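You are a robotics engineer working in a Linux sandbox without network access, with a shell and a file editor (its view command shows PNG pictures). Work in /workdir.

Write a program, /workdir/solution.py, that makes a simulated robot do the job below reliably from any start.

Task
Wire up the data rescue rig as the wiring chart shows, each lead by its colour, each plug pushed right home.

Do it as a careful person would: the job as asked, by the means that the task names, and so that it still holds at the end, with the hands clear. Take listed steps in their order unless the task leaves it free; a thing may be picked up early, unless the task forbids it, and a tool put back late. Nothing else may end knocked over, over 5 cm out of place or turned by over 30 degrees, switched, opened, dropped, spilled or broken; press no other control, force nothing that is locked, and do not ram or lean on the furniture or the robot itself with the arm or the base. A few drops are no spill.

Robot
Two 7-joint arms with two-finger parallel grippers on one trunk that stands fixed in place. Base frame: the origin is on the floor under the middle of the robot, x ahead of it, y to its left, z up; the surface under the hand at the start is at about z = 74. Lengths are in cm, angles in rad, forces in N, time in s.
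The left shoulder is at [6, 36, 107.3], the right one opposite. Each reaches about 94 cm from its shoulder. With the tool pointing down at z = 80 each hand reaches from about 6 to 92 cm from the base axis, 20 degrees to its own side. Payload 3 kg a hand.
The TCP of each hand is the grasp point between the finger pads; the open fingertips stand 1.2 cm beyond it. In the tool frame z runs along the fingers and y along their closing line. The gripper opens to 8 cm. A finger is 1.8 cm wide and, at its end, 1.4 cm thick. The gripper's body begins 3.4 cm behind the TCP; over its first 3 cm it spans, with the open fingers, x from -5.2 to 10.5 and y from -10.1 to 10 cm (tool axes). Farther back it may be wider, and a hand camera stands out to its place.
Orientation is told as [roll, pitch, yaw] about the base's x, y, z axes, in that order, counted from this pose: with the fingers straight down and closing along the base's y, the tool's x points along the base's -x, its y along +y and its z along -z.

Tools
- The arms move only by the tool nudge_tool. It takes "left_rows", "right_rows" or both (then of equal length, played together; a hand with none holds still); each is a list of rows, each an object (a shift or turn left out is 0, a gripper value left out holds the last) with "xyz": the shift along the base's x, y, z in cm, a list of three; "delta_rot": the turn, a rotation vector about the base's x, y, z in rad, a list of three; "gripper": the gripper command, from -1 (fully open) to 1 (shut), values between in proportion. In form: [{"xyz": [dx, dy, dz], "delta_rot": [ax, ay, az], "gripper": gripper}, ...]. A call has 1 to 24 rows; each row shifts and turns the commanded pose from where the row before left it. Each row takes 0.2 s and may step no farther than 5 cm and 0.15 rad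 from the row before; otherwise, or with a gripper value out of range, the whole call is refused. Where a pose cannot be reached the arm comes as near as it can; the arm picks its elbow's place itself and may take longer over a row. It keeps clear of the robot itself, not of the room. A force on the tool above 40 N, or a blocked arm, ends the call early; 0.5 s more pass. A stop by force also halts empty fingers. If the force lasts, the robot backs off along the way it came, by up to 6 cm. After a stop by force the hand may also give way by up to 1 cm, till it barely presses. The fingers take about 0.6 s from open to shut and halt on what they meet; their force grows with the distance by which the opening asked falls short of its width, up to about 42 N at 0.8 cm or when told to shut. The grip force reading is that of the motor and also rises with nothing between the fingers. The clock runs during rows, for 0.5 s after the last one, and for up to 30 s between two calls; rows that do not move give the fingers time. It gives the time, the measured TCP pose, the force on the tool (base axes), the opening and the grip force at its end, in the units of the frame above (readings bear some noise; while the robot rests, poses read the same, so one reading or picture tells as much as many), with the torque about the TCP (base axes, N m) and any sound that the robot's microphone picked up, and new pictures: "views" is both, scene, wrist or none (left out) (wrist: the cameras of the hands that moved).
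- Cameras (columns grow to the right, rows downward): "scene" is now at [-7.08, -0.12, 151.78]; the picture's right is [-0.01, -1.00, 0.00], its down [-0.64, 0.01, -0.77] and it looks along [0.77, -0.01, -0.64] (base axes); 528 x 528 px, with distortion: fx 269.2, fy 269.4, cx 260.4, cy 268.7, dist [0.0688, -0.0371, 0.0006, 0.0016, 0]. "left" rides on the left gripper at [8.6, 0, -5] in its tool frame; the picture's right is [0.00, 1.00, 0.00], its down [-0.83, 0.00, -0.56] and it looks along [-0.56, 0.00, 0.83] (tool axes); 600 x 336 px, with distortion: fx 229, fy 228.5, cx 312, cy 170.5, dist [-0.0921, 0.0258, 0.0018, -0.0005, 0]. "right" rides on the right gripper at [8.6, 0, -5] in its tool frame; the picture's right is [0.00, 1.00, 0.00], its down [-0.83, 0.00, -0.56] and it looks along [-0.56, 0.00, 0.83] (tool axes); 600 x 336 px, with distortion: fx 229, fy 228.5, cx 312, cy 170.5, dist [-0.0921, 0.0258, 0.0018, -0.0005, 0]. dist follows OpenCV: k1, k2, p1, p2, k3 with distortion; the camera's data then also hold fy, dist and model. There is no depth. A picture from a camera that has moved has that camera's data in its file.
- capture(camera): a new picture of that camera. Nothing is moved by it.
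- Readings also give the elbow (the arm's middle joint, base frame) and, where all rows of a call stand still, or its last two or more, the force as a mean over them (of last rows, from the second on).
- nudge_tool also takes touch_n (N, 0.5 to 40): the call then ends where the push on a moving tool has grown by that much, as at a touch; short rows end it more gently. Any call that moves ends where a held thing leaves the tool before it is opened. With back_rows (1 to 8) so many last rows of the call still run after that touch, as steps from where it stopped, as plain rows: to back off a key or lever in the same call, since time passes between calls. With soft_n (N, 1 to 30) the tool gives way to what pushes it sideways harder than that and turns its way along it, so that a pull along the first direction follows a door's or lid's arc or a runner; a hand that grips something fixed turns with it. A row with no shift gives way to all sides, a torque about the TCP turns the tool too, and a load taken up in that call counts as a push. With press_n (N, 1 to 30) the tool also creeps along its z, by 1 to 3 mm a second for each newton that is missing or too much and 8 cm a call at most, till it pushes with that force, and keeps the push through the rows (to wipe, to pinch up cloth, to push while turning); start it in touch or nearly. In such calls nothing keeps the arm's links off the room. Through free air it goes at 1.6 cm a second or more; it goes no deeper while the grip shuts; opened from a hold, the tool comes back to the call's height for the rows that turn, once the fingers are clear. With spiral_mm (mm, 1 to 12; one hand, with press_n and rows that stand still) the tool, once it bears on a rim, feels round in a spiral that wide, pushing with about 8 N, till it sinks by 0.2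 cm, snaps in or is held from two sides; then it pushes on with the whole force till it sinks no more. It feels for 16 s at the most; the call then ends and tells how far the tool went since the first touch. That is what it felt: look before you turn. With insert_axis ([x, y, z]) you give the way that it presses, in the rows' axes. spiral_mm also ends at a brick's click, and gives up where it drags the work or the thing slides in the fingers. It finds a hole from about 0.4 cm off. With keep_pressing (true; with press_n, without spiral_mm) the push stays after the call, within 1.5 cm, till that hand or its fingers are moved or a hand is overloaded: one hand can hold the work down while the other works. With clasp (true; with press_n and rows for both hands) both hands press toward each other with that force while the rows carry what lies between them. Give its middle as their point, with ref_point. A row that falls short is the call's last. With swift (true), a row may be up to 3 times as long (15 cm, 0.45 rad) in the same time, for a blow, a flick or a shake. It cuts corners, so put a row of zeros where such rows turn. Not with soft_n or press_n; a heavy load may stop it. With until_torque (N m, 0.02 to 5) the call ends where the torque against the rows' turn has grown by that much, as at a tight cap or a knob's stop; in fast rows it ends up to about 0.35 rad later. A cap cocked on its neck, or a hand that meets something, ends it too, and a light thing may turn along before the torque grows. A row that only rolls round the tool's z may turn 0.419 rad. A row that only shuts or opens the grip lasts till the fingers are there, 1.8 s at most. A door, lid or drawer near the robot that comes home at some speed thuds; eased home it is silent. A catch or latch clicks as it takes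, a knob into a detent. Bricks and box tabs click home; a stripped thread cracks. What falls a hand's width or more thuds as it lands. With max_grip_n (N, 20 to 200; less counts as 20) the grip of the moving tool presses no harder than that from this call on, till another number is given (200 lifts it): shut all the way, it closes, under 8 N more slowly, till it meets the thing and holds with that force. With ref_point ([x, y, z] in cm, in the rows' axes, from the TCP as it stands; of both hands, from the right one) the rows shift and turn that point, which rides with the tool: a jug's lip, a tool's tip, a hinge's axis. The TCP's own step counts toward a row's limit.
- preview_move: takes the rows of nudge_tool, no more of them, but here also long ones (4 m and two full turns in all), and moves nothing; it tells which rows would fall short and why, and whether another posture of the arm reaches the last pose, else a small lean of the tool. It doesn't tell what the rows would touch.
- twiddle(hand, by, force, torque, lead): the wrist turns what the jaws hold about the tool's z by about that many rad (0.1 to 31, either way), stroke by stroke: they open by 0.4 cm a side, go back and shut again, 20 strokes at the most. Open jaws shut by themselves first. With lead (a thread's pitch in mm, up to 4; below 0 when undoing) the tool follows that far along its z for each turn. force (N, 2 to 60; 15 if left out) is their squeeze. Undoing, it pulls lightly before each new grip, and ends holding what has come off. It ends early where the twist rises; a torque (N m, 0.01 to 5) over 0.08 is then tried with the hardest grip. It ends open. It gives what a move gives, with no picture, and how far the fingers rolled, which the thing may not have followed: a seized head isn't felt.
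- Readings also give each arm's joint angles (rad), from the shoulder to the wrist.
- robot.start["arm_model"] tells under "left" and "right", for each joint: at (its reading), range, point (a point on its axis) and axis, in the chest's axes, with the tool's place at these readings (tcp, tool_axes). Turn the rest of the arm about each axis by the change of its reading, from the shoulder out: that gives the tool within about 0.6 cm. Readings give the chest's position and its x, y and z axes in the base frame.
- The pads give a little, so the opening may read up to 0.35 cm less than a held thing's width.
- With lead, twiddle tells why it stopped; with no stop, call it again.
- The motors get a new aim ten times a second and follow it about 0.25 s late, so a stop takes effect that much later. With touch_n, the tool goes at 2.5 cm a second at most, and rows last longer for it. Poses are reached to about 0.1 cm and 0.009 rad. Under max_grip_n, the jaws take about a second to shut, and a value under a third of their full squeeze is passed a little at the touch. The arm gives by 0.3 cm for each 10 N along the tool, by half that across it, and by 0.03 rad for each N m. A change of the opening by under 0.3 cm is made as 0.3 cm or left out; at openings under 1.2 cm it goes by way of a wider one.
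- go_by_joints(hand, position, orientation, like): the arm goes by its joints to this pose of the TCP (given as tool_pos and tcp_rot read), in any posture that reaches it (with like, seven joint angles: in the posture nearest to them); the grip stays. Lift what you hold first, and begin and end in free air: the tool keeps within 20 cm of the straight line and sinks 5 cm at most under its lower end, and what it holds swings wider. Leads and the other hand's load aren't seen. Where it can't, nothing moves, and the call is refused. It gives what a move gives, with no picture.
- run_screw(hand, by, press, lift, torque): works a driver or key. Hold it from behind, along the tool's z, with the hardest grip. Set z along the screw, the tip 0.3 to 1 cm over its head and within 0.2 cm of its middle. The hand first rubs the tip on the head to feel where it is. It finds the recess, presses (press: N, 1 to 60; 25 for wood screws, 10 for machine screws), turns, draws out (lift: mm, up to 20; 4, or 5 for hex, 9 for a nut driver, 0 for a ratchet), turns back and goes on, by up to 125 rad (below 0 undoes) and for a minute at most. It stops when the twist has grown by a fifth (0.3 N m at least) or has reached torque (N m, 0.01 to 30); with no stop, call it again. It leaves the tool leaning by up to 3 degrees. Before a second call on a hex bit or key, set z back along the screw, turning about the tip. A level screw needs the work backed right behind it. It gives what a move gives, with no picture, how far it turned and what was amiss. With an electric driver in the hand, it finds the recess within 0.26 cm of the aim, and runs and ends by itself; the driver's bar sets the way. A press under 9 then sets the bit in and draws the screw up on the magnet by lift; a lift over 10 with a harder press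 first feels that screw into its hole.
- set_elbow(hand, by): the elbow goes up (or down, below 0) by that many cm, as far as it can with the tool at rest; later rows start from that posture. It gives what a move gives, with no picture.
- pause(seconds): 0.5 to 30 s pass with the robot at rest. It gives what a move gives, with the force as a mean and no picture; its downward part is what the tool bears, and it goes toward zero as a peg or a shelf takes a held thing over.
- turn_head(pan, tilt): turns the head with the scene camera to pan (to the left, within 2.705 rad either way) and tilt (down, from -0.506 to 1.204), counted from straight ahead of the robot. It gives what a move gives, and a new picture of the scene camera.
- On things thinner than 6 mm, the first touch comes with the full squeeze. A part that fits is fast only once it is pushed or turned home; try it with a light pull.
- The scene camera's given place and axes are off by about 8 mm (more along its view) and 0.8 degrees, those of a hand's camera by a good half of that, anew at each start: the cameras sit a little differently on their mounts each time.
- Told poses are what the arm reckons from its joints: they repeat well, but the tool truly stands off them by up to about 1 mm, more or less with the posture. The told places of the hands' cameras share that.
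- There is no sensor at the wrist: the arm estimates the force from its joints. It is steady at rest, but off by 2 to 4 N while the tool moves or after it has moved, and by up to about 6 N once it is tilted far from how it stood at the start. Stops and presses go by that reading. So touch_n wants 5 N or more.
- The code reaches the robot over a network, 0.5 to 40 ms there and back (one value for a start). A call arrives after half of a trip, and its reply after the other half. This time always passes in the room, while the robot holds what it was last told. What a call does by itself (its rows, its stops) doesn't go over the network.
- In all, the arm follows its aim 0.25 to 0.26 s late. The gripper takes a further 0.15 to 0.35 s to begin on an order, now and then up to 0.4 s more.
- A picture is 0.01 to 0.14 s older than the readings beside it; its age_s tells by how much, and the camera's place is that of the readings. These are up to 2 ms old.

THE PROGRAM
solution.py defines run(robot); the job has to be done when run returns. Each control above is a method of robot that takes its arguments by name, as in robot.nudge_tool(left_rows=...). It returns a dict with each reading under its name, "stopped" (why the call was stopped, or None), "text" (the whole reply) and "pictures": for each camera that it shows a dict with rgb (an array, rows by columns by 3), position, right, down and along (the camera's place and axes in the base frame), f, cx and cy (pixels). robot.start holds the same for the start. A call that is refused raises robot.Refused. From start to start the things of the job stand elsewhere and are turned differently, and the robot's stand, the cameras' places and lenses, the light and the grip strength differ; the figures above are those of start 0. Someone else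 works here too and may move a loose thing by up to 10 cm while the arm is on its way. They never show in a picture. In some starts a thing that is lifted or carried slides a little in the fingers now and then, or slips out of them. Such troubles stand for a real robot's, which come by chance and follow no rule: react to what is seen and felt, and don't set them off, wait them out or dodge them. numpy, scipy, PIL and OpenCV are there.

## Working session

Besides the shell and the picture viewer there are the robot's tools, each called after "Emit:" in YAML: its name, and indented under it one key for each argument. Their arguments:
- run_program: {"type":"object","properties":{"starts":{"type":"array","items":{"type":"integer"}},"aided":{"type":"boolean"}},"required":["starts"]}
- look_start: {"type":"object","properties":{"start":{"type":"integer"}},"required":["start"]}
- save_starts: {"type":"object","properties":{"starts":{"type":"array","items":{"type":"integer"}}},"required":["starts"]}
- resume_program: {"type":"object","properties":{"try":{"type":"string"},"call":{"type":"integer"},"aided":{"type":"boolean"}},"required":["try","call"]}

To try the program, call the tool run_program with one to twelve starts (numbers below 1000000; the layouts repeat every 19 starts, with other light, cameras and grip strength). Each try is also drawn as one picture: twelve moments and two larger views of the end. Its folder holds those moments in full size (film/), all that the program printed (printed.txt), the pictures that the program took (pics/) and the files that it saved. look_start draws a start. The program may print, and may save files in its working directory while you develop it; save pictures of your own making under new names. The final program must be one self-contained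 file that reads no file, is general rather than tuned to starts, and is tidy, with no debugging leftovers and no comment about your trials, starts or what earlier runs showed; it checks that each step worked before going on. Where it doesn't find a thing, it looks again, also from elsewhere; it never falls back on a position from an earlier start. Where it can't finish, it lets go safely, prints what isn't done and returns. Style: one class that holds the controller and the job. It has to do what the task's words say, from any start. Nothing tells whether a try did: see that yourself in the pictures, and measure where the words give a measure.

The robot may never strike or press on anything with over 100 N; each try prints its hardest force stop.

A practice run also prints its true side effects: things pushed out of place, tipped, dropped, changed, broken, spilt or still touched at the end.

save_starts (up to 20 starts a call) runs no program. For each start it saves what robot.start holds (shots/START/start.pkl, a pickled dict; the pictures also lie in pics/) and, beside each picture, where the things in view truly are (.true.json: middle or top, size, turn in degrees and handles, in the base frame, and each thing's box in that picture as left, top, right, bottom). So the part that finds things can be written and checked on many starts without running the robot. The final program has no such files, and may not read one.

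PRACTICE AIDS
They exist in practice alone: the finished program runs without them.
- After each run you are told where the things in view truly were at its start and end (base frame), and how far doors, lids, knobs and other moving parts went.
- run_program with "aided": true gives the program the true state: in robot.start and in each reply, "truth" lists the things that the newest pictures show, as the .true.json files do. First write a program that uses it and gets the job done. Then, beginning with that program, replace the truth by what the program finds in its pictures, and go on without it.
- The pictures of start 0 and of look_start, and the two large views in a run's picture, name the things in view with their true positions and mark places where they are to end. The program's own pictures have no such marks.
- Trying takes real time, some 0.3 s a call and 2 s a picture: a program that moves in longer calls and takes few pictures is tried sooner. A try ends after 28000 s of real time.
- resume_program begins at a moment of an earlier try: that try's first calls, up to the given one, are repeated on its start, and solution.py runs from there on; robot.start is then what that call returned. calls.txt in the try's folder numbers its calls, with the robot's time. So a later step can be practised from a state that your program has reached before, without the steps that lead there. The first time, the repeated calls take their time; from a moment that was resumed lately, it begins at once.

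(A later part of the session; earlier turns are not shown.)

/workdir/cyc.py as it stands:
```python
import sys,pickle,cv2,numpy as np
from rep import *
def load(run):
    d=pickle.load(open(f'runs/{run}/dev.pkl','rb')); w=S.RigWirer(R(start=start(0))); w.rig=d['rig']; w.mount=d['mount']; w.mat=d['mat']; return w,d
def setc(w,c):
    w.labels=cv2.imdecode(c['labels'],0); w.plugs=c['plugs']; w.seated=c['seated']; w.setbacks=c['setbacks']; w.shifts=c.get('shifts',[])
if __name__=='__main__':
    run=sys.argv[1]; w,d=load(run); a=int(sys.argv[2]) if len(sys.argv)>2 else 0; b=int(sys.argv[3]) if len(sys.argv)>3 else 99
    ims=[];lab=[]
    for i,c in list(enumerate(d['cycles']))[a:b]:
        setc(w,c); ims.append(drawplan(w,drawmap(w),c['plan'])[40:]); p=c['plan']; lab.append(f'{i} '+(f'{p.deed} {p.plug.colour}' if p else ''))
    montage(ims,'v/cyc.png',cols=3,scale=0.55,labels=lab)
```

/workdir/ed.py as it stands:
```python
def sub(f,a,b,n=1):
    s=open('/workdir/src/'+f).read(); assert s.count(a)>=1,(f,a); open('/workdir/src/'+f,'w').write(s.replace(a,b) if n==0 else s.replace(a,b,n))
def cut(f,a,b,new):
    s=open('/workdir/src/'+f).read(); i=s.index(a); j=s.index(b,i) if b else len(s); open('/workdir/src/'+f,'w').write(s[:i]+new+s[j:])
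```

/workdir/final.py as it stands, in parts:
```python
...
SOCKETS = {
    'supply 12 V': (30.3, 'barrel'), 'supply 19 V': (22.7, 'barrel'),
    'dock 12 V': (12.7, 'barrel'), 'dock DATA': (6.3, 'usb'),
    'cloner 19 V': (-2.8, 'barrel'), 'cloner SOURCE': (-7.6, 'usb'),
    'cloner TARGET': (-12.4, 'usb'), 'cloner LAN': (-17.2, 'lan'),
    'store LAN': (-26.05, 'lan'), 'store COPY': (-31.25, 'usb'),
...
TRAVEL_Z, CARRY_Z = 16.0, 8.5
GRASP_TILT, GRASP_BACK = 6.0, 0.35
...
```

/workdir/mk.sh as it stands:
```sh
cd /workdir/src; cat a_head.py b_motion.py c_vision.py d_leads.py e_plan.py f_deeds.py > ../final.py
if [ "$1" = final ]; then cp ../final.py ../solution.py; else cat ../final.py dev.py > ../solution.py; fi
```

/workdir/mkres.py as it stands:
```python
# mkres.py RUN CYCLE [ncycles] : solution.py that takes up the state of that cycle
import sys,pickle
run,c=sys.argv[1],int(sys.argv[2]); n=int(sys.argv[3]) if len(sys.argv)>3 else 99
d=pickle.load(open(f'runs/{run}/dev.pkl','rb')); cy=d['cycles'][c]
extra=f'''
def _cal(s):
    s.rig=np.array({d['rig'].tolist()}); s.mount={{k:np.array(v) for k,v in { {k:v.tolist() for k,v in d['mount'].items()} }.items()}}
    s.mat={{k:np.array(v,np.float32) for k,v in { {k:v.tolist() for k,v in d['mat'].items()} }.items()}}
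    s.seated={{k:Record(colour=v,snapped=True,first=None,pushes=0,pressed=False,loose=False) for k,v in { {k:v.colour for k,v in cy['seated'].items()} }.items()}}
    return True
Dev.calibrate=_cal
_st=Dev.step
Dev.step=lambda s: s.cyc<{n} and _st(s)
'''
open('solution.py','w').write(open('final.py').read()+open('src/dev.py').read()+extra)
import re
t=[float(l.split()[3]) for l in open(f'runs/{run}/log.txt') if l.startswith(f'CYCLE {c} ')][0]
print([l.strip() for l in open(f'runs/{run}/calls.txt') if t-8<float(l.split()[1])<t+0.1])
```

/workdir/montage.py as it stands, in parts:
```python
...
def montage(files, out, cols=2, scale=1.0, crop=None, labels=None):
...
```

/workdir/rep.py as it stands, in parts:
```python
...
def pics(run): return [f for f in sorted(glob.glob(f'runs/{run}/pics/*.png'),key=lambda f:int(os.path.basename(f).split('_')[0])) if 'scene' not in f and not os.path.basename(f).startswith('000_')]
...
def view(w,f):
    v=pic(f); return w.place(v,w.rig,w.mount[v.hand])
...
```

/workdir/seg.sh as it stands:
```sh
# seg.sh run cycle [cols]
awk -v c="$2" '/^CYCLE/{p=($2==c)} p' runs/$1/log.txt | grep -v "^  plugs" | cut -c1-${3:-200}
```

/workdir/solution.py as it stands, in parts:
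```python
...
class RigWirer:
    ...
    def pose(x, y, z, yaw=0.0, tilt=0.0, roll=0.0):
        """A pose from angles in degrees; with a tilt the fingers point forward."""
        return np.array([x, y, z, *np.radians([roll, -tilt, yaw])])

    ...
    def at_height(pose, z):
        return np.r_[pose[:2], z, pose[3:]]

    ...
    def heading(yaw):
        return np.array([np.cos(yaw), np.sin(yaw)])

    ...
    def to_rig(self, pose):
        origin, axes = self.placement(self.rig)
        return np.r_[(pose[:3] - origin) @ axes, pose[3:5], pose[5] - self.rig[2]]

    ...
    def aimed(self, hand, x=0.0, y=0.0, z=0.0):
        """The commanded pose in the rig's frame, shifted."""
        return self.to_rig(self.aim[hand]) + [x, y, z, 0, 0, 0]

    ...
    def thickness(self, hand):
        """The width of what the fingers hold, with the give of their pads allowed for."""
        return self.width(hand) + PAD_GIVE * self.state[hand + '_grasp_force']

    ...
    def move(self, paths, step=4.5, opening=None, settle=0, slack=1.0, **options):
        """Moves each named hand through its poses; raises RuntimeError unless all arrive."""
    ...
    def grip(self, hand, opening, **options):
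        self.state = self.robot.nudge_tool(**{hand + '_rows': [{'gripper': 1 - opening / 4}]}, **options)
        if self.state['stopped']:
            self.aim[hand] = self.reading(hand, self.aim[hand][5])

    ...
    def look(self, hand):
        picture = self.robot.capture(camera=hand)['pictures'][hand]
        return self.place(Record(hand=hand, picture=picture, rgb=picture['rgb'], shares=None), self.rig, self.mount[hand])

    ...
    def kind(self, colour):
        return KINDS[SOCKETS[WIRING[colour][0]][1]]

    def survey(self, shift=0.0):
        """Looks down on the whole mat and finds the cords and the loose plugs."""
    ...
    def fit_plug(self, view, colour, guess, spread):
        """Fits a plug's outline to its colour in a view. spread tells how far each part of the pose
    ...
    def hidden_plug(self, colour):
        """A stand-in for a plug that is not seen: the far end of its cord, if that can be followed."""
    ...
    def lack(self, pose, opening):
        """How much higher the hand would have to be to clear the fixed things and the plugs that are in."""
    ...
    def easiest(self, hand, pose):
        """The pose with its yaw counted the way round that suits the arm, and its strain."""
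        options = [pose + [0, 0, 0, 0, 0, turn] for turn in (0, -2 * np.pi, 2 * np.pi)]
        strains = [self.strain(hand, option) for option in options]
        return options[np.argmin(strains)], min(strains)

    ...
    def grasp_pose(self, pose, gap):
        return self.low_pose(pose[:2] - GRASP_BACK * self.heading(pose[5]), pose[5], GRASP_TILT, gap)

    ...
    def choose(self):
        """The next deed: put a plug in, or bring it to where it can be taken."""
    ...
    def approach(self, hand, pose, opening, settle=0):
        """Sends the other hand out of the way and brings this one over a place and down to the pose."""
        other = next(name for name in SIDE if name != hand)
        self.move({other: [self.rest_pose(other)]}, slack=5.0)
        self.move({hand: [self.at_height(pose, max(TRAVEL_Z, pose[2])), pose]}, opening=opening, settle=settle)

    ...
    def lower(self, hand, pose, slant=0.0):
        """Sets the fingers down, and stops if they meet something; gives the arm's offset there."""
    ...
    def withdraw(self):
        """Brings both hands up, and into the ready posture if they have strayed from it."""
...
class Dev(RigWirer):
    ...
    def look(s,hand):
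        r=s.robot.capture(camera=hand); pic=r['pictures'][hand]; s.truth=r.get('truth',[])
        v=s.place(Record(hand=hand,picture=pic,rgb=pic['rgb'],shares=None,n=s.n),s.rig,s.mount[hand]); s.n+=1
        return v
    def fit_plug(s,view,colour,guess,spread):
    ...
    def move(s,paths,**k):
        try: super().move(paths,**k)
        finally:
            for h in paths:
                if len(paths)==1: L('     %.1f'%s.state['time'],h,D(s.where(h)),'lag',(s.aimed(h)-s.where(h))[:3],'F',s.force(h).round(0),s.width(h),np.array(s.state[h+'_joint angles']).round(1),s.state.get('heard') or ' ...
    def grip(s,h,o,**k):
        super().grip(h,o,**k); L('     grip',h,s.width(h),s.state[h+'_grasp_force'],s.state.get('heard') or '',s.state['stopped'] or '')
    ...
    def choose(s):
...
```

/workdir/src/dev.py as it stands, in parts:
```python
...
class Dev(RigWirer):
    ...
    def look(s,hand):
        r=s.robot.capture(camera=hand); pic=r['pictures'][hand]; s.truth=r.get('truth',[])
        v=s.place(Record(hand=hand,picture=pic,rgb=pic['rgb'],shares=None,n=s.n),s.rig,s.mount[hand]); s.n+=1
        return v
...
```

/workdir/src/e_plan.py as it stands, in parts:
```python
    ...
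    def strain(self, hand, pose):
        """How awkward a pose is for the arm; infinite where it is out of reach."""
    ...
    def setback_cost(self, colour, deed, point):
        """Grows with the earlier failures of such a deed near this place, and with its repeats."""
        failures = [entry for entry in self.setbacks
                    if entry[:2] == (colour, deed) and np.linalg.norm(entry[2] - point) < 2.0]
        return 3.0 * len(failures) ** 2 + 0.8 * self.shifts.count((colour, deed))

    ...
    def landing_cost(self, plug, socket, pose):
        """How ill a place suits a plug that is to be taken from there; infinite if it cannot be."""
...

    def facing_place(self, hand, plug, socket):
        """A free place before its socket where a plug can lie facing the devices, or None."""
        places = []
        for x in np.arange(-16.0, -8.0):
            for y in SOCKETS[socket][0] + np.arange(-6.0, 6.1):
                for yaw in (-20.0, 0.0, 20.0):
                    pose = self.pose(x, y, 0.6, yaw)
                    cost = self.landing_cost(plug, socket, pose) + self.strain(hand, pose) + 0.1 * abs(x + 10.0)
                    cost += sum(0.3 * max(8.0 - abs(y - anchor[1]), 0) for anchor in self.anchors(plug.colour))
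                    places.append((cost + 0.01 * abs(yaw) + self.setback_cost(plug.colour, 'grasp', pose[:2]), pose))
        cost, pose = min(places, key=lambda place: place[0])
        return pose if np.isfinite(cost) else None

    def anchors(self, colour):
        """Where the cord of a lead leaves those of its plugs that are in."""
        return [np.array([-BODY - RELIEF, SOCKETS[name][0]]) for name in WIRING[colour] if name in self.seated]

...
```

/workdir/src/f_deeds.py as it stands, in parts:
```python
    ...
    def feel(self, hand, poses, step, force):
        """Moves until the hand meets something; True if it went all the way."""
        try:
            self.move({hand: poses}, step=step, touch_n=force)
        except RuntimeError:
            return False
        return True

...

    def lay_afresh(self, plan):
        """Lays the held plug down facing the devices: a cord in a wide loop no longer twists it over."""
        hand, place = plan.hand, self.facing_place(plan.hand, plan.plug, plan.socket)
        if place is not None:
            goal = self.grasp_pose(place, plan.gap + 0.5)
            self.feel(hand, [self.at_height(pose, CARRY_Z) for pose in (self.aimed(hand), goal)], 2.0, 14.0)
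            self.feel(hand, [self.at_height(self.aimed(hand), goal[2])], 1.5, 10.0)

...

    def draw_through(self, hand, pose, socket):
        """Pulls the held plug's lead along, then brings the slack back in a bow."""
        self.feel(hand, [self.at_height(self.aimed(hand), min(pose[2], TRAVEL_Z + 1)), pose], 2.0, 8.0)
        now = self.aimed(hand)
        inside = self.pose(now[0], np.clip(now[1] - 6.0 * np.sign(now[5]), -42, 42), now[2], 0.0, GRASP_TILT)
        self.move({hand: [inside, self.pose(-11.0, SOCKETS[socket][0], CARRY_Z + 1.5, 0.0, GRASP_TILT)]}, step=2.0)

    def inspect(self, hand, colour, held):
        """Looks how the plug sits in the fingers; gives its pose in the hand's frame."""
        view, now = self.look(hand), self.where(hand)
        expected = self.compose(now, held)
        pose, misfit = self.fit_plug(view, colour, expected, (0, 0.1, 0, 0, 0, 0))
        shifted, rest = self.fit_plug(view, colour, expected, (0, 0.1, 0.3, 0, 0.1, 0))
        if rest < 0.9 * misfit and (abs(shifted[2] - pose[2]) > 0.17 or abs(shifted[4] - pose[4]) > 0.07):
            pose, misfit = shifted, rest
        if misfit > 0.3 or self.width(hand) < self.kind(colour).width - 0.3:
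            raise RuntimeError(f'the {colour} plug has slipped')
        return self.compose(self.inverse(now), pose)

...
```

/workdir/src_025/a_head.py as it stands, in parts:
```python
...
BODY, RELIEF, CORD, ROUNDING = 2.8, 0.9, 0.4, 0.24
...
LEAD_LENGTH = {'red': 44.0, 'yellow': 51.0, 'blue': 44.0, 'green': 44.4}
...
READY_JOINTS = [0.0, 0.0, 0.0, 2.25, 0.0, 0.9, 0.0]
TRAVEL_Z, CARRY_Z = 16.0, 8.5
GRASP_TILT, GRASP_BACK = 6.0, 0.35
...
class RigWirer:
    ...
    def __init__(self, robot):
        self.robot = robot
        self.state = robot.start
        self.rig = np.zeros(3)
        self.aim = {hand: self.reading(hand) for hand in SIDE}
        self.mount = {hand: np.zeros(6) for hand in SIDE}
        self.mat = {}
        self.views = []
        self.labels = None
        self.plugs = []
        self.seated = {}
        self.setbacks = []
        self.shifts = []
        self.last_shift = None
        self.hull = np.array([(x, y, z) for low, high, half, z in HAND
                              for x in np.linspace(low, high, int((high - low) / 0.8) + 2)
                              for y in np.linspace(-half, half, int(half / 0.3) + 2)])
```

View /workdir/v/cyc.png

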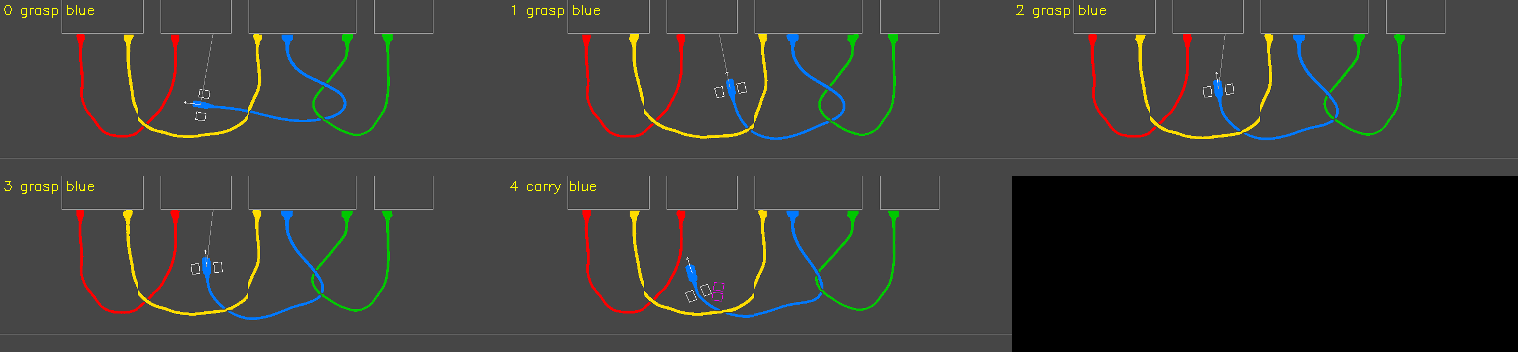

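```bash
cd /workdir && cat > x1.py <<'EOF'

def tr(s,hand,colour,near,tag):
    v=s.look(hand)
    for t in s.truth:
        if t['name']==colour+' plug':
            q=s.to_rig(np.r_[t['centre'],0,0,0])
            if np.linalg.norm(q[:2]-near[:2])<7: print(tag,q[:3].round(2),{k:t[k] for k in t if k not in('name','box','centre','size')})
    return v
def exp(s):
    hand='left'; kind=s.kind('blue'); last=None
    for roll in TR:
        s.withdraw(); s.survey(); s.choose()
        ps=[p for p in s.plugs if p.colour=='blue']
        plug=ps[0] if ps else s.hidden_plug('blue')
        yaw=s.easiest(hand,plug.pose)[0][5]
        hover=s.pose(*(plug.pose[:2]+3.5*s.heading(yaw)),9.0,np.degrees(yaw),-10)
        hover[2]+=max(s.lack(hover,2.7)+1,0)
        s.approach(hand,hover,2.7,settle=2)
        v=tr(s,hand,'blue',plug.pose,f'found {len(ps)} before {roll}')
        if roll is None: break
        plug.pose,m=s.fit_plug(v,'blue',plug.pose,(0.5,0.5,0,0,0,0.3))
        s.move({hand:[s.at_height(s.grasp_pose(plug.pose,0.15),hover[2])]})
        s.lower(hand,s.grasp_pose(plug.pose,0.15))
        s.grip(hand,0.0); print('held',s.thickness(hand))
        s.move({hand:[s.aimed(hand,z=7.0),s.pose(-13.5,5,13,10,6),s.pose(-13.5,5,13,10,6,roll[0]),s.pose(-13.5,5,13,10,6,roll[1]),s.pose(-13.5,5,6.5,10,6,roll[1])]},step=1.5,slack=3.0)
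        s.grip(hand,3.5)
        s.move({hand:[s.aimed(hand,z=5.0),s.pose(-13.5,5,14,10,6)]},step=1.5)
    return False
Dev.step=exp
TR=[(45,45),(-45,-45),(80,45),(-80,-45),None]
EOF
python3 mkres.py 025_start77 11 >/dev/null && cat x1.py >> solution.py
```

```text
(no output)
```

Emit:
resume_program:
  try: "025_start77"
  call: 297
  aided: true

```text
start 77: the program ran to its end; ended at 643 s after 114 calls; force stops 0; side effects: none; picture: runs/029_start77/film.png
truly, at the start (base frame, cm): red lead middle [58.9, 4.9, 74.3]; red plug middle [59.6, 26.4, 74.6], turned -11.0 degrees; red plug middle [59.7, -16.6, 74.6], turned 171.0 degrees; yellow lead middle [53.4, 10.0, 74.3]; yellow plug middle [56.4, 35.3, 74.6], turned -7.0 degrees; yellow plug middle [50.5, -15.4, 74.6], turned 173.0 degrees; blue lead middle [65.4, 5.6, 74.2]; blue plug middle [65.4, 27.6, 74.5], turned 0.0 degrees; blue plug middle [65.4, -16.4, 74.5], turned 180.0 degrees; green lead middle [55.2, -7.1, 74.4]; green plug middle [61.4, 13.2, 74.7], turned -38.0 degrees; green plug middle [54.8, -29.0, 74.6], turned 172.0 degrees; lithium cell middle [61.5, -54.7, 75.3], turned -90.0 degrees; lithium cell middle [66.7, -54.7, 75.3], turned 90.0 degrees; lithium cell middle [71.9, -54.7, 75.3], turned -90.0 degrees; screen cleaner middle [58.3, 49.7, 79.6], turned -90.0 degrees
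truly, at the end (base frame, cm): red lead middle [55.9, 14.2, 74.7]; red plug middle [61.3, 24.5, 74.7], turned -90.0 degrees; red plug middle [54.0, 19.3, 74.9], turned 37.0 degrees; yellow lead middle [55.5, 8.2, 75.5]; yellow plug middle [67.2, 22.7, 77.2], turned -88.0 degrees; yellow plug middle [67.2, -2.8, 77.2], turned -90.0 degrees; blue lead middle [54.0, -2.9, 75.5]; blue plug middle [56.3, 9.9, 75.3], turned 118.0 degrees; blue plug middle [67.2, -7.6, 77.2], turned -90.0 degrees; green lead middle [56.8, -19.0, 75.6]; green plug middle [67.4, -17.1, 77.2], turned -91.0 degrees; green plug middle [67.4, -26.1, 77.2], turned -90.0 degrees; soft brush middle [55.0, 56.3, 79.9], turned -90.0 degrees; screen cleaner middle [58.3, 49.7, 79.6], turned -90.0 degrees; swab tube middle [61.6, 56.3, 79.7], turned -90.0 degrees; cleaning pen middle [64.9, 49.7, 80.3], turned -90.0 degrees
found 1 before (45, 45) [-13.13   8.54   0.8 ] {'yaw': 150.0, 'tilt': 90, 'foot_top_z': [74.0, 75.7]}
held 1.0222499999999999
found 1 before (-45, -45) [-12.53  12.44   1.1 ] {'yaw': 42.0, 'tilt': 81, 'foot_top_z': [73.9, 76.3]}
held 1.023
Trying again: stopped in row 7 (left hand): the held thing left the tool; the commanded pose is now the measured one
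found 1 before (45, 45) [-12.02  13.54   1.7 ] {'yaw': 120.0, 'tilt': 88, 'foot_top_z': [74.6, 76.7]}
held 1.02275
found 0 before (-45, -45) [-8.03 12.73  1.1 ] {'yaw': 23.0, 'tilt': 80, 'foot_top_z': [73.8, 76.3]}
held 1.0234999999999999
found 1 before (80, 45) [-11.52  13.34   0.9 ] {'yaw': 105.0, 'tilt': 82, 'foot_top_z': [73.9, 76.0]}
held 1.70325
found 1 before (-80, -45) [-10.44   4.73   1.1 ] {'yaw': 39.0, 'tilt': 75, 'foot_top_z': [73.8, 76.4]}
held 1.7025
found 1 before None [-12.23   9.84   1.3 ] {'yaw': 118.0, 'tilt': 73, 'foot_top_z': [73.7, 77.0]}
Not done: red into supply 12 V, red into dock 12 V, blue into dock DATA
 0:g-b 1:g-b 2:c-b 3:c-b 4:g-b 5:g-b 6:g-b
```

```bash
cd /workdir && cat > t29.py <<'EOF'
from cyc import *
ims=[];lab=[]
for a in sys.argv[1:]:
    run,c,ks=a.split(':'); w,d=load(run); F=pics(run); p=d['cycles'][int(c)]['pic']
    vs=sorted([view(w,f) for f in F[p:p+4]],key=lambda v:-v.origin[1])
    for k in ks:
        ims.append(np.ascontiguousarray(vs[int(k)].rgb[:,:,::-1])); lab.append(a+' '+k)
montage(ims,'v/a.png',cols=3,scale=0.9,labels=lab)
EOF
python3 t29.py 025_start77:10:2 025_start77:12:2 025_start77:34:2 025_start93:5:2 025_start93:7:2 025_start93:14:2 025_start77:12:1 025_start93:7:3 025_start80:12:2
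```

```text
(no output)
```

View /workdir/v/a.png

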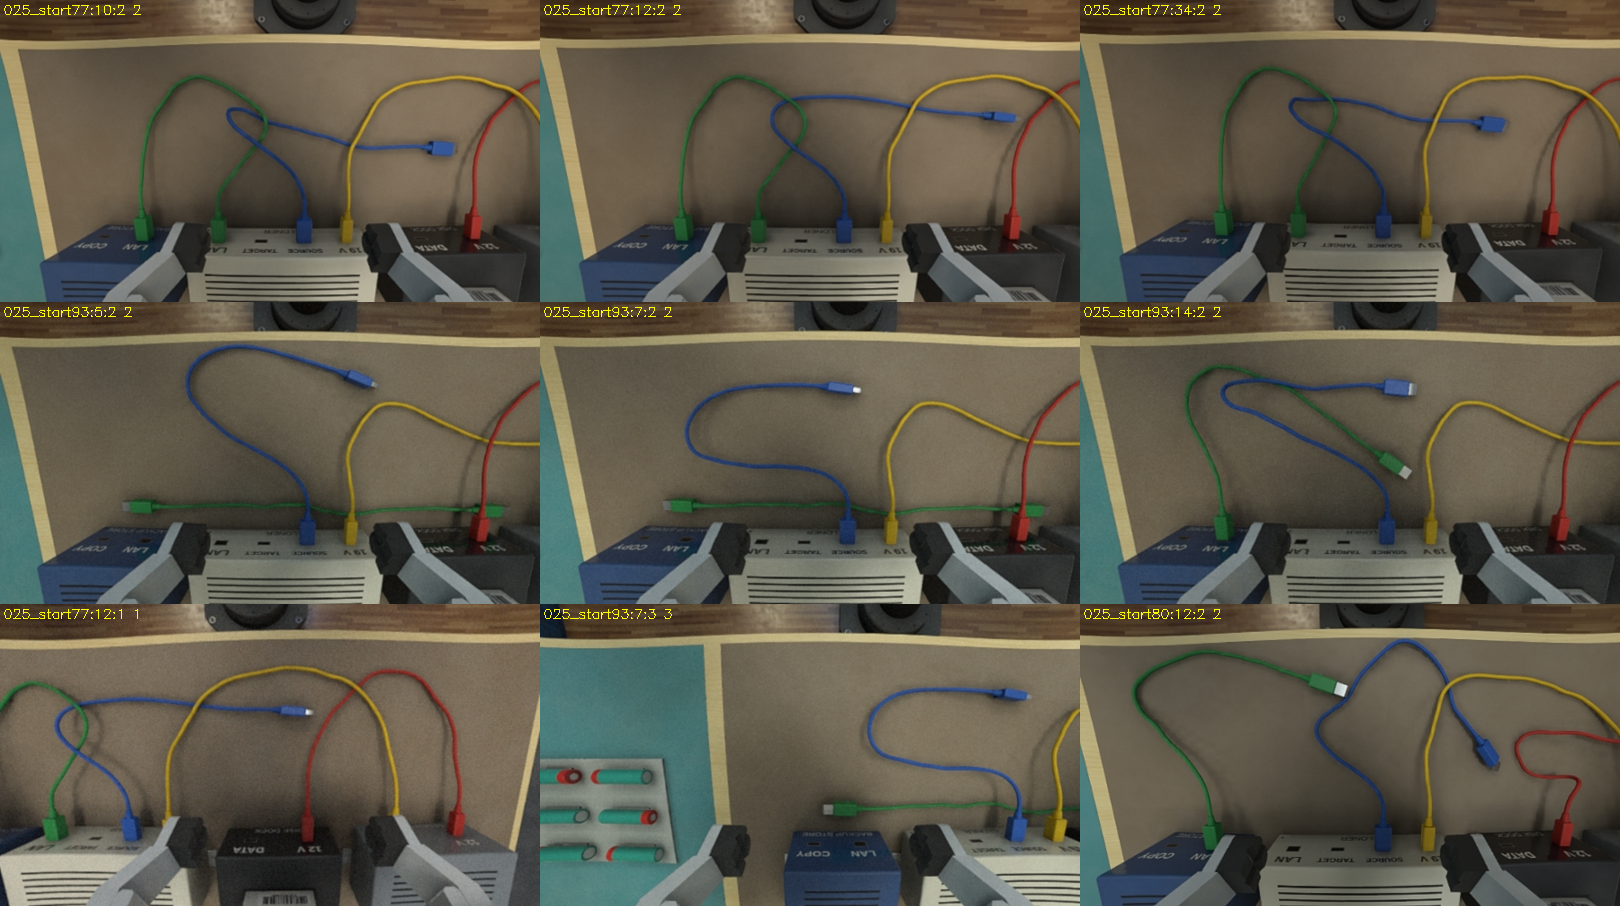

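```bash
cd /workdir && cat > e1.py <<'EOF'
from ed import *
cut('f_deeds.py',"    def draw_through(","    def inspect(",'''    def draw_through(self, hand, pose, socket):
        """Pulls the held plug's lead along, then brings the slack back low along the devices. It then
        lies in a flat bow; one that stood up would twist the other plug over."""
        self.feel(hand, [self.at_height(self.aimed(hand), min(pose[2], TRAVEL_Z + 1)), pose], 2.0, 8.0)
        now = self.aimed(hand)
        side, over = np.sign(now[5]), max(now[2] - 3.0, CARRY_Z)
        bow = [(-11.0, np.clip(now[1] - 2.0 * side, -44, 42), over), (-7.0, np.clip(now[1] - 7.0 * side, -40, 35), CARRY_Z),
               (-7.0, SOCKETS[socket][0], CARRY_Z)]
        self.move({hand: [self.pose(*point, 0.0, GRASP_TILT) for point in bow]}, step=2.0)

''')
sub('dev.py',"s.truth=r.get('truth',[])","s.truth=r.get('truth',[]); s.seen=getattr(s,'seen',[])[-3:]+[s.truth]")
sub('dev.py',"        if p:\n","        T={(t['name'][0],*np.round(t['centre'][:2]).tolist()):'%.1f/%d'%(t['foot_top_z'][1]-74,t['yaw']) for q in s.seen for t in q if t['name'].endswith(' plug') and t['name'][0] in 'bg' and t['centre'][2]<76.8}\n        if T: print(s.cyc,T)\n        if p:\n")
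EOF
python3 e1.py && bash mk.sh && python3 mkres.py 025_start85 9 2; python3 mkres.py 025_start77 9 2; python3 mkres.py 025_start80 8 2;  python3 mkres.py 025_start93 4 2; grep -h "PLAN grasp.*'draw': array" runs/025*/log.txt | sed 's/.*PLAN grasp//; s/cost.*draw//' | cut -c1-140
```

```text
['238 374.6 s nudge_tool', '239 376.1 s nudge_tool', '240 379.6 s nudge_tool', '241 379.6 s capture', '242 379.6 s capture', '243 381.5 s nudge_tool', '244 381.5 s capture']
['242 369.9 s nudge_tool', '243 371.0 s nudge_tool', '244 372.5 s nudge_tool', '245 375.1 s nudge_tool', '246 375.2 s capture', '247 375.2 s capture', '248 377.0 s nudge_tool', '249 377.0 s capture']
['216 351.6 s nudge_tool', '217 353.3 s nudge_tool', '218 357.3 s nudge_tool', '219 357.3 s capture', '220 357.4 s capture', '221 359.2 s nudge_tool', '222 359.2 s capture', '223 359.2 s capture']
['136 197.0 s nudge_tool', '137 198.3 s nudge_tool', '138 199.8 s nudge_tool', '139 202.3 s nudge_tool', '140 202.3 s capture', '141 202.3 s capture', '142 204.2 s nudge_tool', '143 204.2 s capture', '144 204.2 s capture']
 green [-11.19 -31.53   0.65   0.     0.   -60.19] ': array([-16.  , -52.  ,  18.42,   0.  ,  -6.  , -90.  ]), 'covered': np.False_}
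 red [-13.74  18.41   0.6    0.     0.    86.1 ] ': array([-16.  ,  32.  ,  10.42,   0.  ,  -6.  ,  90.  ]), 'covered': np.False_}
 yellow [-13.6   32.14   0.6    0.     0.    86.01] ': array([-16.  ,  42.  ,  19.11,   0.  ,  -6.  ,  90.  ]), 'covered': np.False_}
 green [ -7.67 -38.5    0.65   0.     0.   -89.46] ': array([-16. , -45. ,  18.2,   0. ,  -6. , -90. ]), 'covered': np.False_}
 blue [-13.85  18.75   0.5    0.     0.    95.65] ': array([-16.  ,  28.  ,  10.72,   0.  ,  -6.  ,  90.  ]), 'covered': True}
 red [-14.07  36.52   0.6    0.     0.    97.81] ': array([-16.  ,  48.  ,  18.12,   0.  ,  -6.  ,  90.  ]), 'covered': np.False_}
 red [-13.25  27.75   0.6    0.     0.    88.79] ': array([-16.  ,  42.  ,  15.82,   0.  ,  -6.  ,  90.  ]), 'covered': np.False_}
 blue [-11.84 -16.31   0.5    0.     0.   -79.08] ': array([-16. , -31. ,  12.3,   0. ,  -6. , -90. ]), 'covered': np.False_}
 blue [-13.08 -23.99   0.5    0.     0.   -93.4 ] ': array([-16.  , -32.  ,   9.57,   0.  ,  -6.  , -90.  ]), 'covered': True}
 green [-13.63 -35.99   0.65   0.     0.   -89.29] ': array([-16.  , -45.  ,  18.23,   0.  ,  -6.  , -90.  ]), 'covered': np.False_}
 blue [-11.08  25.04   0.5    0.     0.    62.7 ] ': array([-16.  ,  29.  ,   8.63,   0.  ,  -6.  ,  90.  ]), 'covered': np.False_}
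 green [ -14.83  -25.51    0.65    0.      0.   -114.24] ': array([-16.  , -45.  ,  17.38,   0.  ,  -6.  , -90.  ]), 'covered': np.False_}
 red [-13.7   35.4    0.6    0.     0.    97.76] ': array([-16.  ,  45.  ,  17.36,   0.  ,  -6.  ,  90.  ]), 'covered': np.False_}
 yellow [-12.09 -23.44   0.6    0.     0.   -86.53] ': array([-16.  , -24.  ,   9.35,   0.  ,  -6.  , -90.  ]), 'covered': np.False_}
 green [-13.37 -33.67   0.65   0.     0.   -94.03] ': array([-16. , -53. ,  18.2,   0. ,  -6. , -90. ]), 'covered': np.False_}
 blue [-10.92  19.75   0.5    0.     0.    74.68] ': array([-16.  ,  26.  ,  12.07,   0.  ,  -6.  ,  90.  ]), 'covered': np.False_}
 red [-16.37  37.34   0.6    0.     0.    84.86] ': array([-16.  ,  48.  ,  18.39,   0.  ,  -6.  ,  90.  ]), 'covered': np.False_}
 green [-13.93 -28.06   0.65   0.     0.   -98.89] ': array([-16.  , -50.  ,  18.66,   0.  ,  -6.  , -90.  ]), 'covered': np.False_}
 yellow [-12.49  37.86   0.6    0.     0.    72.81] ': array([-16.  ,  42.  ,  17.51,   0.  ,  -6.  ,  90.  ]), 'covered': np.False_}
 blue [ -17.94  -23.48    0.5     0.      0.   -102.04] ': array([-16.  , -42.  ,  15.78,   0.  ,  -6.  , -90.  ]), 'covered': np.False_}
 green [-11.1  -27.39   0.65   0.     0.   -73.23] ': array([-16.  , -44.  ,  18.56,   0.  ,  -6.  , -90.  ]), 'covered': np.False_}
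```

```bash
cd /workdir && cat > e1.py <<'EOF'
from ed import *
cut('f_deeds.py',"        side, over = np.sign","    def inspect(",'''        bow = [(-11.0, np.clip(now[1] - 6.0 * np.sign(now[5]), -42, 42), max(now[2] - 3.0, CARRY_Z)),
               (-7.0, np.clip(now[1] - 8.0 * np.sign(now[5]), -38, 35), CARRY_Z), (-7.0, SOCKETS[socket][0], CARRY_Z)]
        self.move({hand: [self.pose(*point, 0.0, GRASP_TILT) for point in bow]}, step=2.0)

''')
EOF
python3 e1.py && bash mk.sh && python3 mkres.py 025_start93 4 2
```

```text
['136 197.0 s nudge_tool', '137 198.3 s nudge_tool', '138 199.8 s nudge_tool', '139 202.3 s nudge_tool', '140 202.3 s capture', '141 202.3 s capture', '142 204.2 s nudge_tool', '143 204.2 s capture', '144 204.2 s capture']
```

Emit:
resume_program:
  try: "025_start93"
  call: 144
  aided: true

```text
start 93: the program ran to its end; ended at 332 s after 78 calls; force stops 0; side effects: none; picture: runs/030_start93/film.png
truly, at the start (base frame, cm): red lead middle [46.0, 13.0, 74.3]; red plug middle [46.4, 35.0, 74.6], turned -1.0 degrees; red plug middle [45.6, -9.0, 74.6], turned 179.0 degrees; yellow lead middle [55.7, 15.2, 74.3]; yellow plug middle [61.2, 40.2, 74.6], turned -12.0 degrees; yellow plug middle [50.3, -9.7, 74.6], turned 168.0 degrees; blue lead middle [49.9, -2.0, 74.2]; blue plug middle [54.3, 19.6, 74.5], turned -11.0 degrees; blue plug middle [45.6, -23.6, 74.5], turned 168.0 degrees; green lead middle [60.8, -5.7, 74.3]; green plug middle [61.1, 16.5, 74.6], turned -1.0 degrees; green plug middle [60.4, -27.9, 74.6], turned 179.0 degrees; cleaning pen middle [59.9, 49.7, 80.3], turned -90.0 degrees; wiring chart middle [88.8, 5.5, 87.3], turned -87.0 degrees; screen cleaner middle [53.3, 49.7,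 79.6], turned -90.0 degrees; swab tube middle [56.6, 56.3, 79.7], turned -90.0 degrees
truly, at the end (base frame, cm): red lead middle [51.2, 22.1, 75.5]; red plug middle [62.2, 30.3, 77.2], turned -90.0 degrees; red plug middle [62.2, 12.7, 77.2], turned -90.0 degrees; yellow lead middle [52.7, 10.3, 75.5]; yellow plug middle [62.2, 22.7, 77.2], turned -90.0 degrees; yellow plug middle [62.2, -2.8, 77.2], turned -90.0 degrees; blue lead middle [51.1, -2.0, 75.5]; blue plug middle [62.2, 6.3, 77.1], turned -90.0 degrees; blue plug middle [62.2, -7.6, 77.2], turned -90.0 degrees; green lead middle [60.8, -5.7, 74.3]; green plug middle [61.1, 16.5, 74.6], turned -1.0 degrees; green plug middle [60.4, -27.9, 74.6], turned 179.0 degrees; soft brush middle [50.0, 56.3, 79.9], turned -90.0 degrees; screen cleaner middle [53.3, 49.7, 79.6], turned -90.0 degrees; swab tube middle [56.6, 56.3, 79.7], turned -90.0 degrees; cleaning pen middle [59.9, 49.7, 80.3], turned -90.0 degrees
0 {('b', 54.0, 20.0): '1.0/-9', ('b', 46.0, -24.0): '1.0/168', ('g', 61.0, 16.0): '1.3/-1', ('g', 60.0, -28.0): '1.3/179'}
1 {('b', 47.0, -2.0): '1.0/-31', ('g', 61.0, 16.0): '1.3/-1', ('g', 60.0, -28.0): '1.3/179'}
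Not done: green into cloner LAN, green into store LAN
 0:d-bx. 1:g-b.
```

```bash
cd /workdir && python3 mkres.py 025_start85 9 2
```

```text
['238 374.6 s nudge_tool', '239 376.1 s nudge_tool', '240 379.6 s nudge_tool', '241 379.6 s capture', '242 379.6 s capture', '243 381.5 s nudge_tool', '244 381.5 s capture']
```

Emit:
resume_program:
  try: "025_start85"
  call: 244
  aided: true

```text
start 85: the program ran to its end; ended at 468 s after 49 calls; force stops 0; side effects: none; picture: runs/031_start85/film.png
truly, at the start (base frame, cm): red lead middle [50.9, 6.2, 74.5]; red plug middle [57.8, 27.1, 74.6], turned -15.0 degrees; red plug middle [46.3, -15.1, 74.6], turned 180.0 degrees; yellow lead middle [45.3, -1.9, 74.3]; yellow plug middle [46.5, 23.6, 74.6], turned -3.0 degrees; yellow plug middle [44.1, -27.4, 74.6], turned 177.0 degrees; blue lead middle [47.2, -14.4, 74.3]; blue plug middle [37.6, 2.7, 72.3], turned 66.0 degrees; blue plug middle [47.0, -35.5, 74.5], turned 167.0 degrees; green lead middle [58.8, -16.5, 74.3]; green plug middle [60.6, 5.7, 74.6], turned -5.0 degrees; green plug middle [57.0, -38.6, 74.6], turned 175.0 degrees; cleaning pen middle [59.9, 39.7, 80.3], turned -90.0 degrees; wiring chart middle [86.7, -10.7, 87.3], turned -86.0 degrees; screen cleaner middle [53.3, 39.7, 79.6], turned -90.0 degrees; lithium cell middle [56.5, -64.7, 75.3], turned -90.0 degrees
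truly, at the end (base frame, cm): red lead middle [56.3, 10.0, 76.0]; red plug middle [62.2, 20.3, 77.2], turned 103.0 degrees; red plug middle [62.2, 2.7, 77.2], turned -89.0 degrees; yellow lead middle [50.3, 0.2, 75.4]; yellow plug middle [62.2, 12.7, 77.2], turned -90.0 degrees; yellow plug middle [62.2, -12.8, 77.2], turned -90.0 degrees; blue lead middle [51.1, -11.6, 75.5]; blue plug middle [62.2, -3.7, 77.2], turned -90.0 degrees; blue plug middle [62.2, -17.6, 77.2], turned -90.0 degrees; green lead middle [49.3, -37.4, 75.0]; green plug middle [50.6, -22.6, 74.6], turned -28.0 degrees; green plug middle [62.4, -36.1, 77.2], turned -90.0 degrees; soft brush middle [50.0, 46.3, 79.9], turned -90.0 degrees; swab tube middle [56.6, 46.3, 79.7], turned -90.0 degrees; screen cleaner middle [53.3, 39.7, 79.6], turned -90.0 degrees; lithium cell middle [56.5, -64.7, 75.3], turned -90.0 degrees
0 {('g', 60.0, 4.0): '1.3/-7', ('g', 50.0, -38.0): '1.3/171'}
1 {('g', 53.0, -22.0): '1.5/-24'}
Not done: green into cloner LAN
 0:d-g. 1:c-g
```

```bash
cd /workdir && python3 t29.py 030_start93:1:2 031_start85:1:23 025_start85:10:3 025_start85:13:3 025_start76:3:3
```

```text
(no output)
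```

View /workdir/v/a.png

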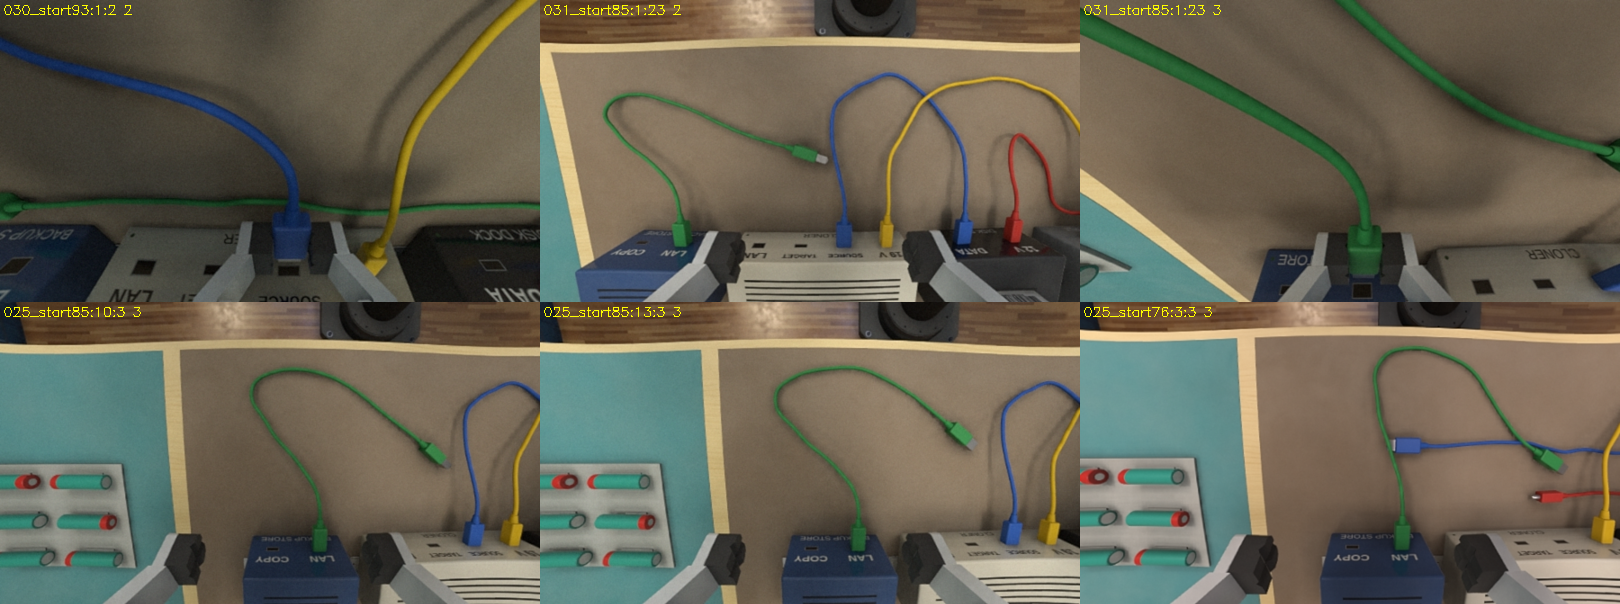

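```bash
cd /workdir && cat > e1.py <<'EOF'
from ed import *
cut('f_deeds.py',"        bow = [","    def inspect(",'''        y = np.clip(now[1], -43, 35)
        bow = [np.r_[-13.0, y, BOW_Z, now[3:]], self.pose(-8.0, y - 5.0 * np.sign(now[5]), BOW_Z, 0.0, GRASP_TILT),
               self.pose(-7.0, SOCKETS[socket][0], CARRY_Z, 0.0, GRASP_TILT)]
        self.move({hand: bow}, step=2.0)

''')
sub('a_head.py',"TRAVEL_Z, CARRY_Z = 16.0, 8.5","TRAVEL_Z, CARRY_Z, BOW_Z = 16.0, 8.5, 6.5")
sub('a_head.py',"        self.shifts = []\n","        self.shifts = []\n        self.twists = []\n")
cut('e_plan.py',"    def facing_place(","    def anchors(",'''    def fresh_place(self, hand, plug, socket):
        """Where to lay a plug that its cord twists over, or None: by turns with the cord stretched
        out, and facing the devices with the cord in a wide loop."""
        anchors, places = self.anchors(plug.colour), []
        if anchors and self.twists.count(plug.colour) % 2 == 0:
            side, length = np.sign(plug.pose[1] - anchors[0][1]), LEAD_LENGTH[plug.colour] - BODY - RELIEF
            for x in np.arange(-20.0, -11.0):
                for slack in np.arange(6.0, 13.0):
                    y = anchors[0][1] + side * np.sqrt((length - slack) ** 2 - (x - anchors[0][0]) ** 2)
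                    if abs(y) < 39:
                        places += [(0.3 * slack, self.pose(x, y, 0.6, side * yaw)) for yaw in (60, 80, 100)]
        for x in np.arange(-16.0, -8.0):
            for y in SOCKETS[socket][0] + np.arange(-6.0, 6.1):
                cost = 10.0 + 0.1 * abs(x + 10.0) + sum(0.3 * max(8.0 - abs(y - anchor[1]), 0) for anchor in anchors)
                places += [(cost + 0.01 * abs(yaw), self.pose(x, y, 0.6, yaw)) for yaw in (-20, 0, 20)]
        costs = [cost + self.landing_cost(plug, socket, pose) + self.strain(hand, pose)
                 + self.setback_cost(plug.colour, 'grasp', pose[:2]) for cost, pose in places]
        return places[np.argmin(costs)][1] if np.isfinite(min(costs)) else None

''')
cut('f_deeds.py',"    def lay_afresh(","        if place is not None:",'''    def lay_afresh(self, plan):
        """Lays the held plug down where its cord no longer twists it over."""
        hand, place = plan.hand, self.fresh_place(plan.hand, plan.plug, plan.socket)
        self.twists.append(plan.plug.colour)
''')
sub('f_deeds.py',"self.feel(hand, [self.at_height(pose, CARRY_Z) for pose in (self.aimed(hand), goal)], 2.0, 14.0)","self.feel(hand, [self.at_height(pose, BOW_Z) for pose in (self.aimed(hand), goal)], 2.0, 10.0)")
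EOF
python3 e1.py && bash mk.sh && python3 mkres.py 025_start77 11 4
```

```text
['290 451.4 s nudge_tool', '291 453.1 s nudge_tool', '292 456.2 s nudge_tool', '293 456.2 s capture', '294 456.2 s capture', '295 458.7 s nudge_tool', '296 458.7 s capture', '297 458.7 s capture']
```

Emit:
resume_program:
  try: "025_start77"
  call: 297
  aided: true

```text
start 77: the program ran to its end; ended at 591 s after 69 calls; force stops 0; side effects: none; picture: runs/032_start77/film.png
truly, at the start (base frame, cm): red lead middle [58.9, 4.9, 74.3]; red plug middle [59.6, 26.4, 74.6], turned -11.0 degrees; red plug middle [59.7, -16.6, 74.6], turned 171.0 degrees; yellow lead middle [53.4, 10.0, 74.3]; yellow plug middle [56.4, 35.3, 74.6], turned -7.0 degrees; yellow plug middle [50.5, -15.4, 74.6], turned 173.0 degrees; blue lead middle [65.4, 5.6, 74.2]; blue plug middle [65.4, 27.6, 74.5], turned 0.0 degrees; blue plug middle [65.4, -16.4, 74.5], turned 180.0 degrees; green lead middle [55.2, -7.1, 74.4]; green plug middle [61.4, 13.2, 74.7], turned -38.0 degrees; green plug middle [54.8, -29.0, 74.6], turned 172.0 degrees; lithium cell middle [61.5, -54.7, 75.3], turned -90.0 degrees; lithium cell middle [66.7, -54.7, 75.3], turned 90.0 degrees; lithium cell middle [71.9, -54.7, 75.3], turned -90.0 degrees; screen cleaner middle [58.3, 49.7, 79.6], turned -90.0 degrees
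truly, at the end (base frame, cm): red lead middle [56.2, 22.1, 75.3]; red plug middle [67.2, 30.3, 77.2], turned -90.0 degrees; red plug middle [67.2, 12.7, 77.1], turned -90.0 degrees; yellow lead middle [55.3, 9.5, 75.4]; yellow plug middle [67.2, 22.7, 77.2], turned -90.0 degrees; yellow plug middle [67.2, -2.8, 77.2], turned -90.0 degrees; blue lead middle [54.4, -0.6, 75.0]; blue plug middle [59.0, 5.6, 74.8], turned 33.0 degrees; blue plug middle [67.2, -7.6, 77.2], turned -90.0 degrees; green lead middle [58.1, -17.3, 75.6]; green plug middle [67.4, -17.1, 77.2], turned -91.0 degrees; green plug middle [67.4, -26.1, 77.2], turned -90.0 degrees; soft brush middle [55.0, 56.3, 79.9], turned -90.0 degrees; screen cleaner middle [58.3, 49.7, 79.6], turned -90.0 degrees; swab tube middle [61.6, 56.3, 79.7], turned -90.0 degrees; cleaning pen middle [64.9, 49.7, 80.3], turned -90.0 degrees
0 {('b', 55.0, 9.0): '1.7/150'}
Trying again: the blue plug was not squarely in the fingers
1 {('b', 48.0, 18.0): '1.7/16'}
Trying again: the blue plug was not squarely in the fingers
2 {('b', 59.0, 7.0): '1.7/36'}
Trying again: the blue plug was not squarely in the fingers
3 {('b', 53.0, 24.0): '1.9/78'}
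Trying again: the blue plug was not squarely in the fingers
Not done: blue into dock DATA
 0:g-bL1.02! 1:g-bL1.02! 2:g-bL1.02! 3:g-bL0.99!
```

```bash
cd /workdir && python3 cyc.py 032_start77; bash seg.sh 032_start77 0 170 | tail -7
```

```text
     grip right 0.95 28.6  
   afresh 1.0215
     481.5 right [-20.18  16.54   6.56   0.    -6.07  60.13] lag [ 0.   -0.09 -0.06] F [ 2.  1. -0.] 0.95 [ 0.7  0.7  0.2  1.8 -0.2  0.6 -0.1]  
     483.9 right [-20.19  16.5    2.04   0.    -6.07  60.13] lag [ 0.01 -0.05 -0.1 ] F [ 2.  1. -1.] 0.95 [ 0.7  0.8  0.1  1.7 -0.2  0.5 -0.1]  
     grip right 3.03 0.1  
  TROUBLE the blue plug was not squarely in the fingers
     486.5 right [-20.22  16.49  16.02   0.    -6.02  60.13] lag [ 0.04 -0.04 -0.02] F [ 2.  1. -1.] 3.03 [ 0.7  0.5  0.2  1.8 -0.1  0.7 -0.1]  
```

View /workdir/v/cyc.png

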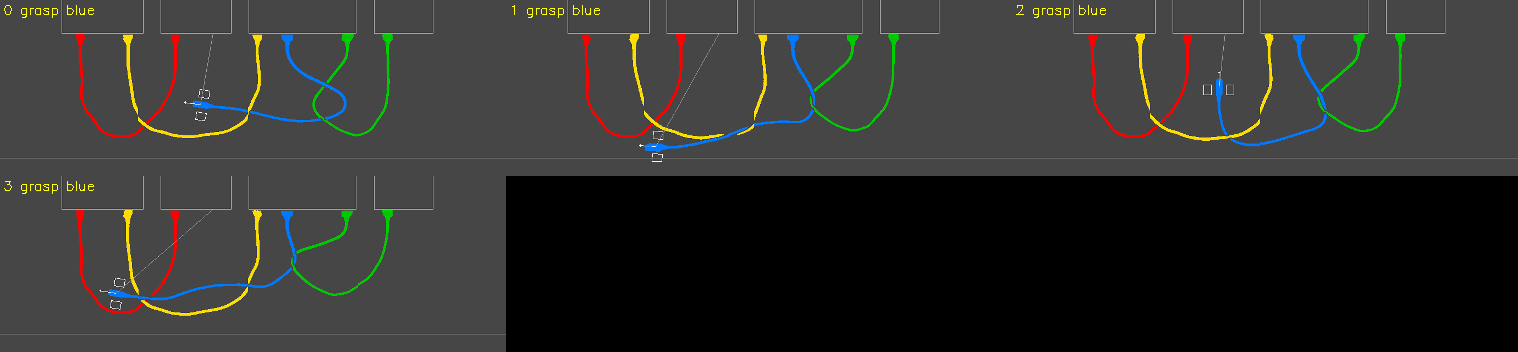

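```bash
cd /workdir && cat > x1.py <<'EOF'

def exp(s):
    kind=s.kind('blue')
    for roll in TR:
        s.withdraw(); s.survey(); s.choose()
        if roll is None: break
        ps=[p for p in s.plugs if p.colour=='blue']
        plug=ps[0]; hand='right'
        yaw=s.easiest(hand,plug.pose)[0][5]
        hover=s.pose(*(plug.pose[:2]+3.5*s.heading(yaw)),9.0,np.degrees(yaw),-10)
        hover[2]+=max(s.lack(hover,2.7)+1,0)
        s.approach(hand,hover,2.7,settle=2)
        v=s.look(hand)
        plug.pose,m=s.fit_plug(v,'blue',plug.pose,(0.5,0.5,0,0,0,0.3))
        s.move({hand:[s.at_height(s.grasp_pose(plug.pose,0.15),hover[2])]})
        s.lower(hand,s.grasp_pose(plug.pose,0.15))
        s.grip(hand,0.0); print('held',s.thickness(hand),'roll',roll)
        p=s.pose(-14.5,6.5,3.5,75,4,roll); print('lack',s.lack(p,3.0))
        s.move({hand:[s.aimed(hand,z=1.5),s.pose(-14.5,6.5,3.5,75,4),p]},step=1.5,slack=3.0)
        s.grip(hand,3.0)
        s.move({hand:[s.aimed(hand,z=4.0),s.pose(-14.5,6.5,12,75,6)]},step=1.5)
    return False
Dev.step=exp
TR=[30,30,-30,-30,None]
EOF
python3 mkres.py 025_start77 11 >/dev/null && cat x1.py >> solution.py
```

```text
(no output)
```

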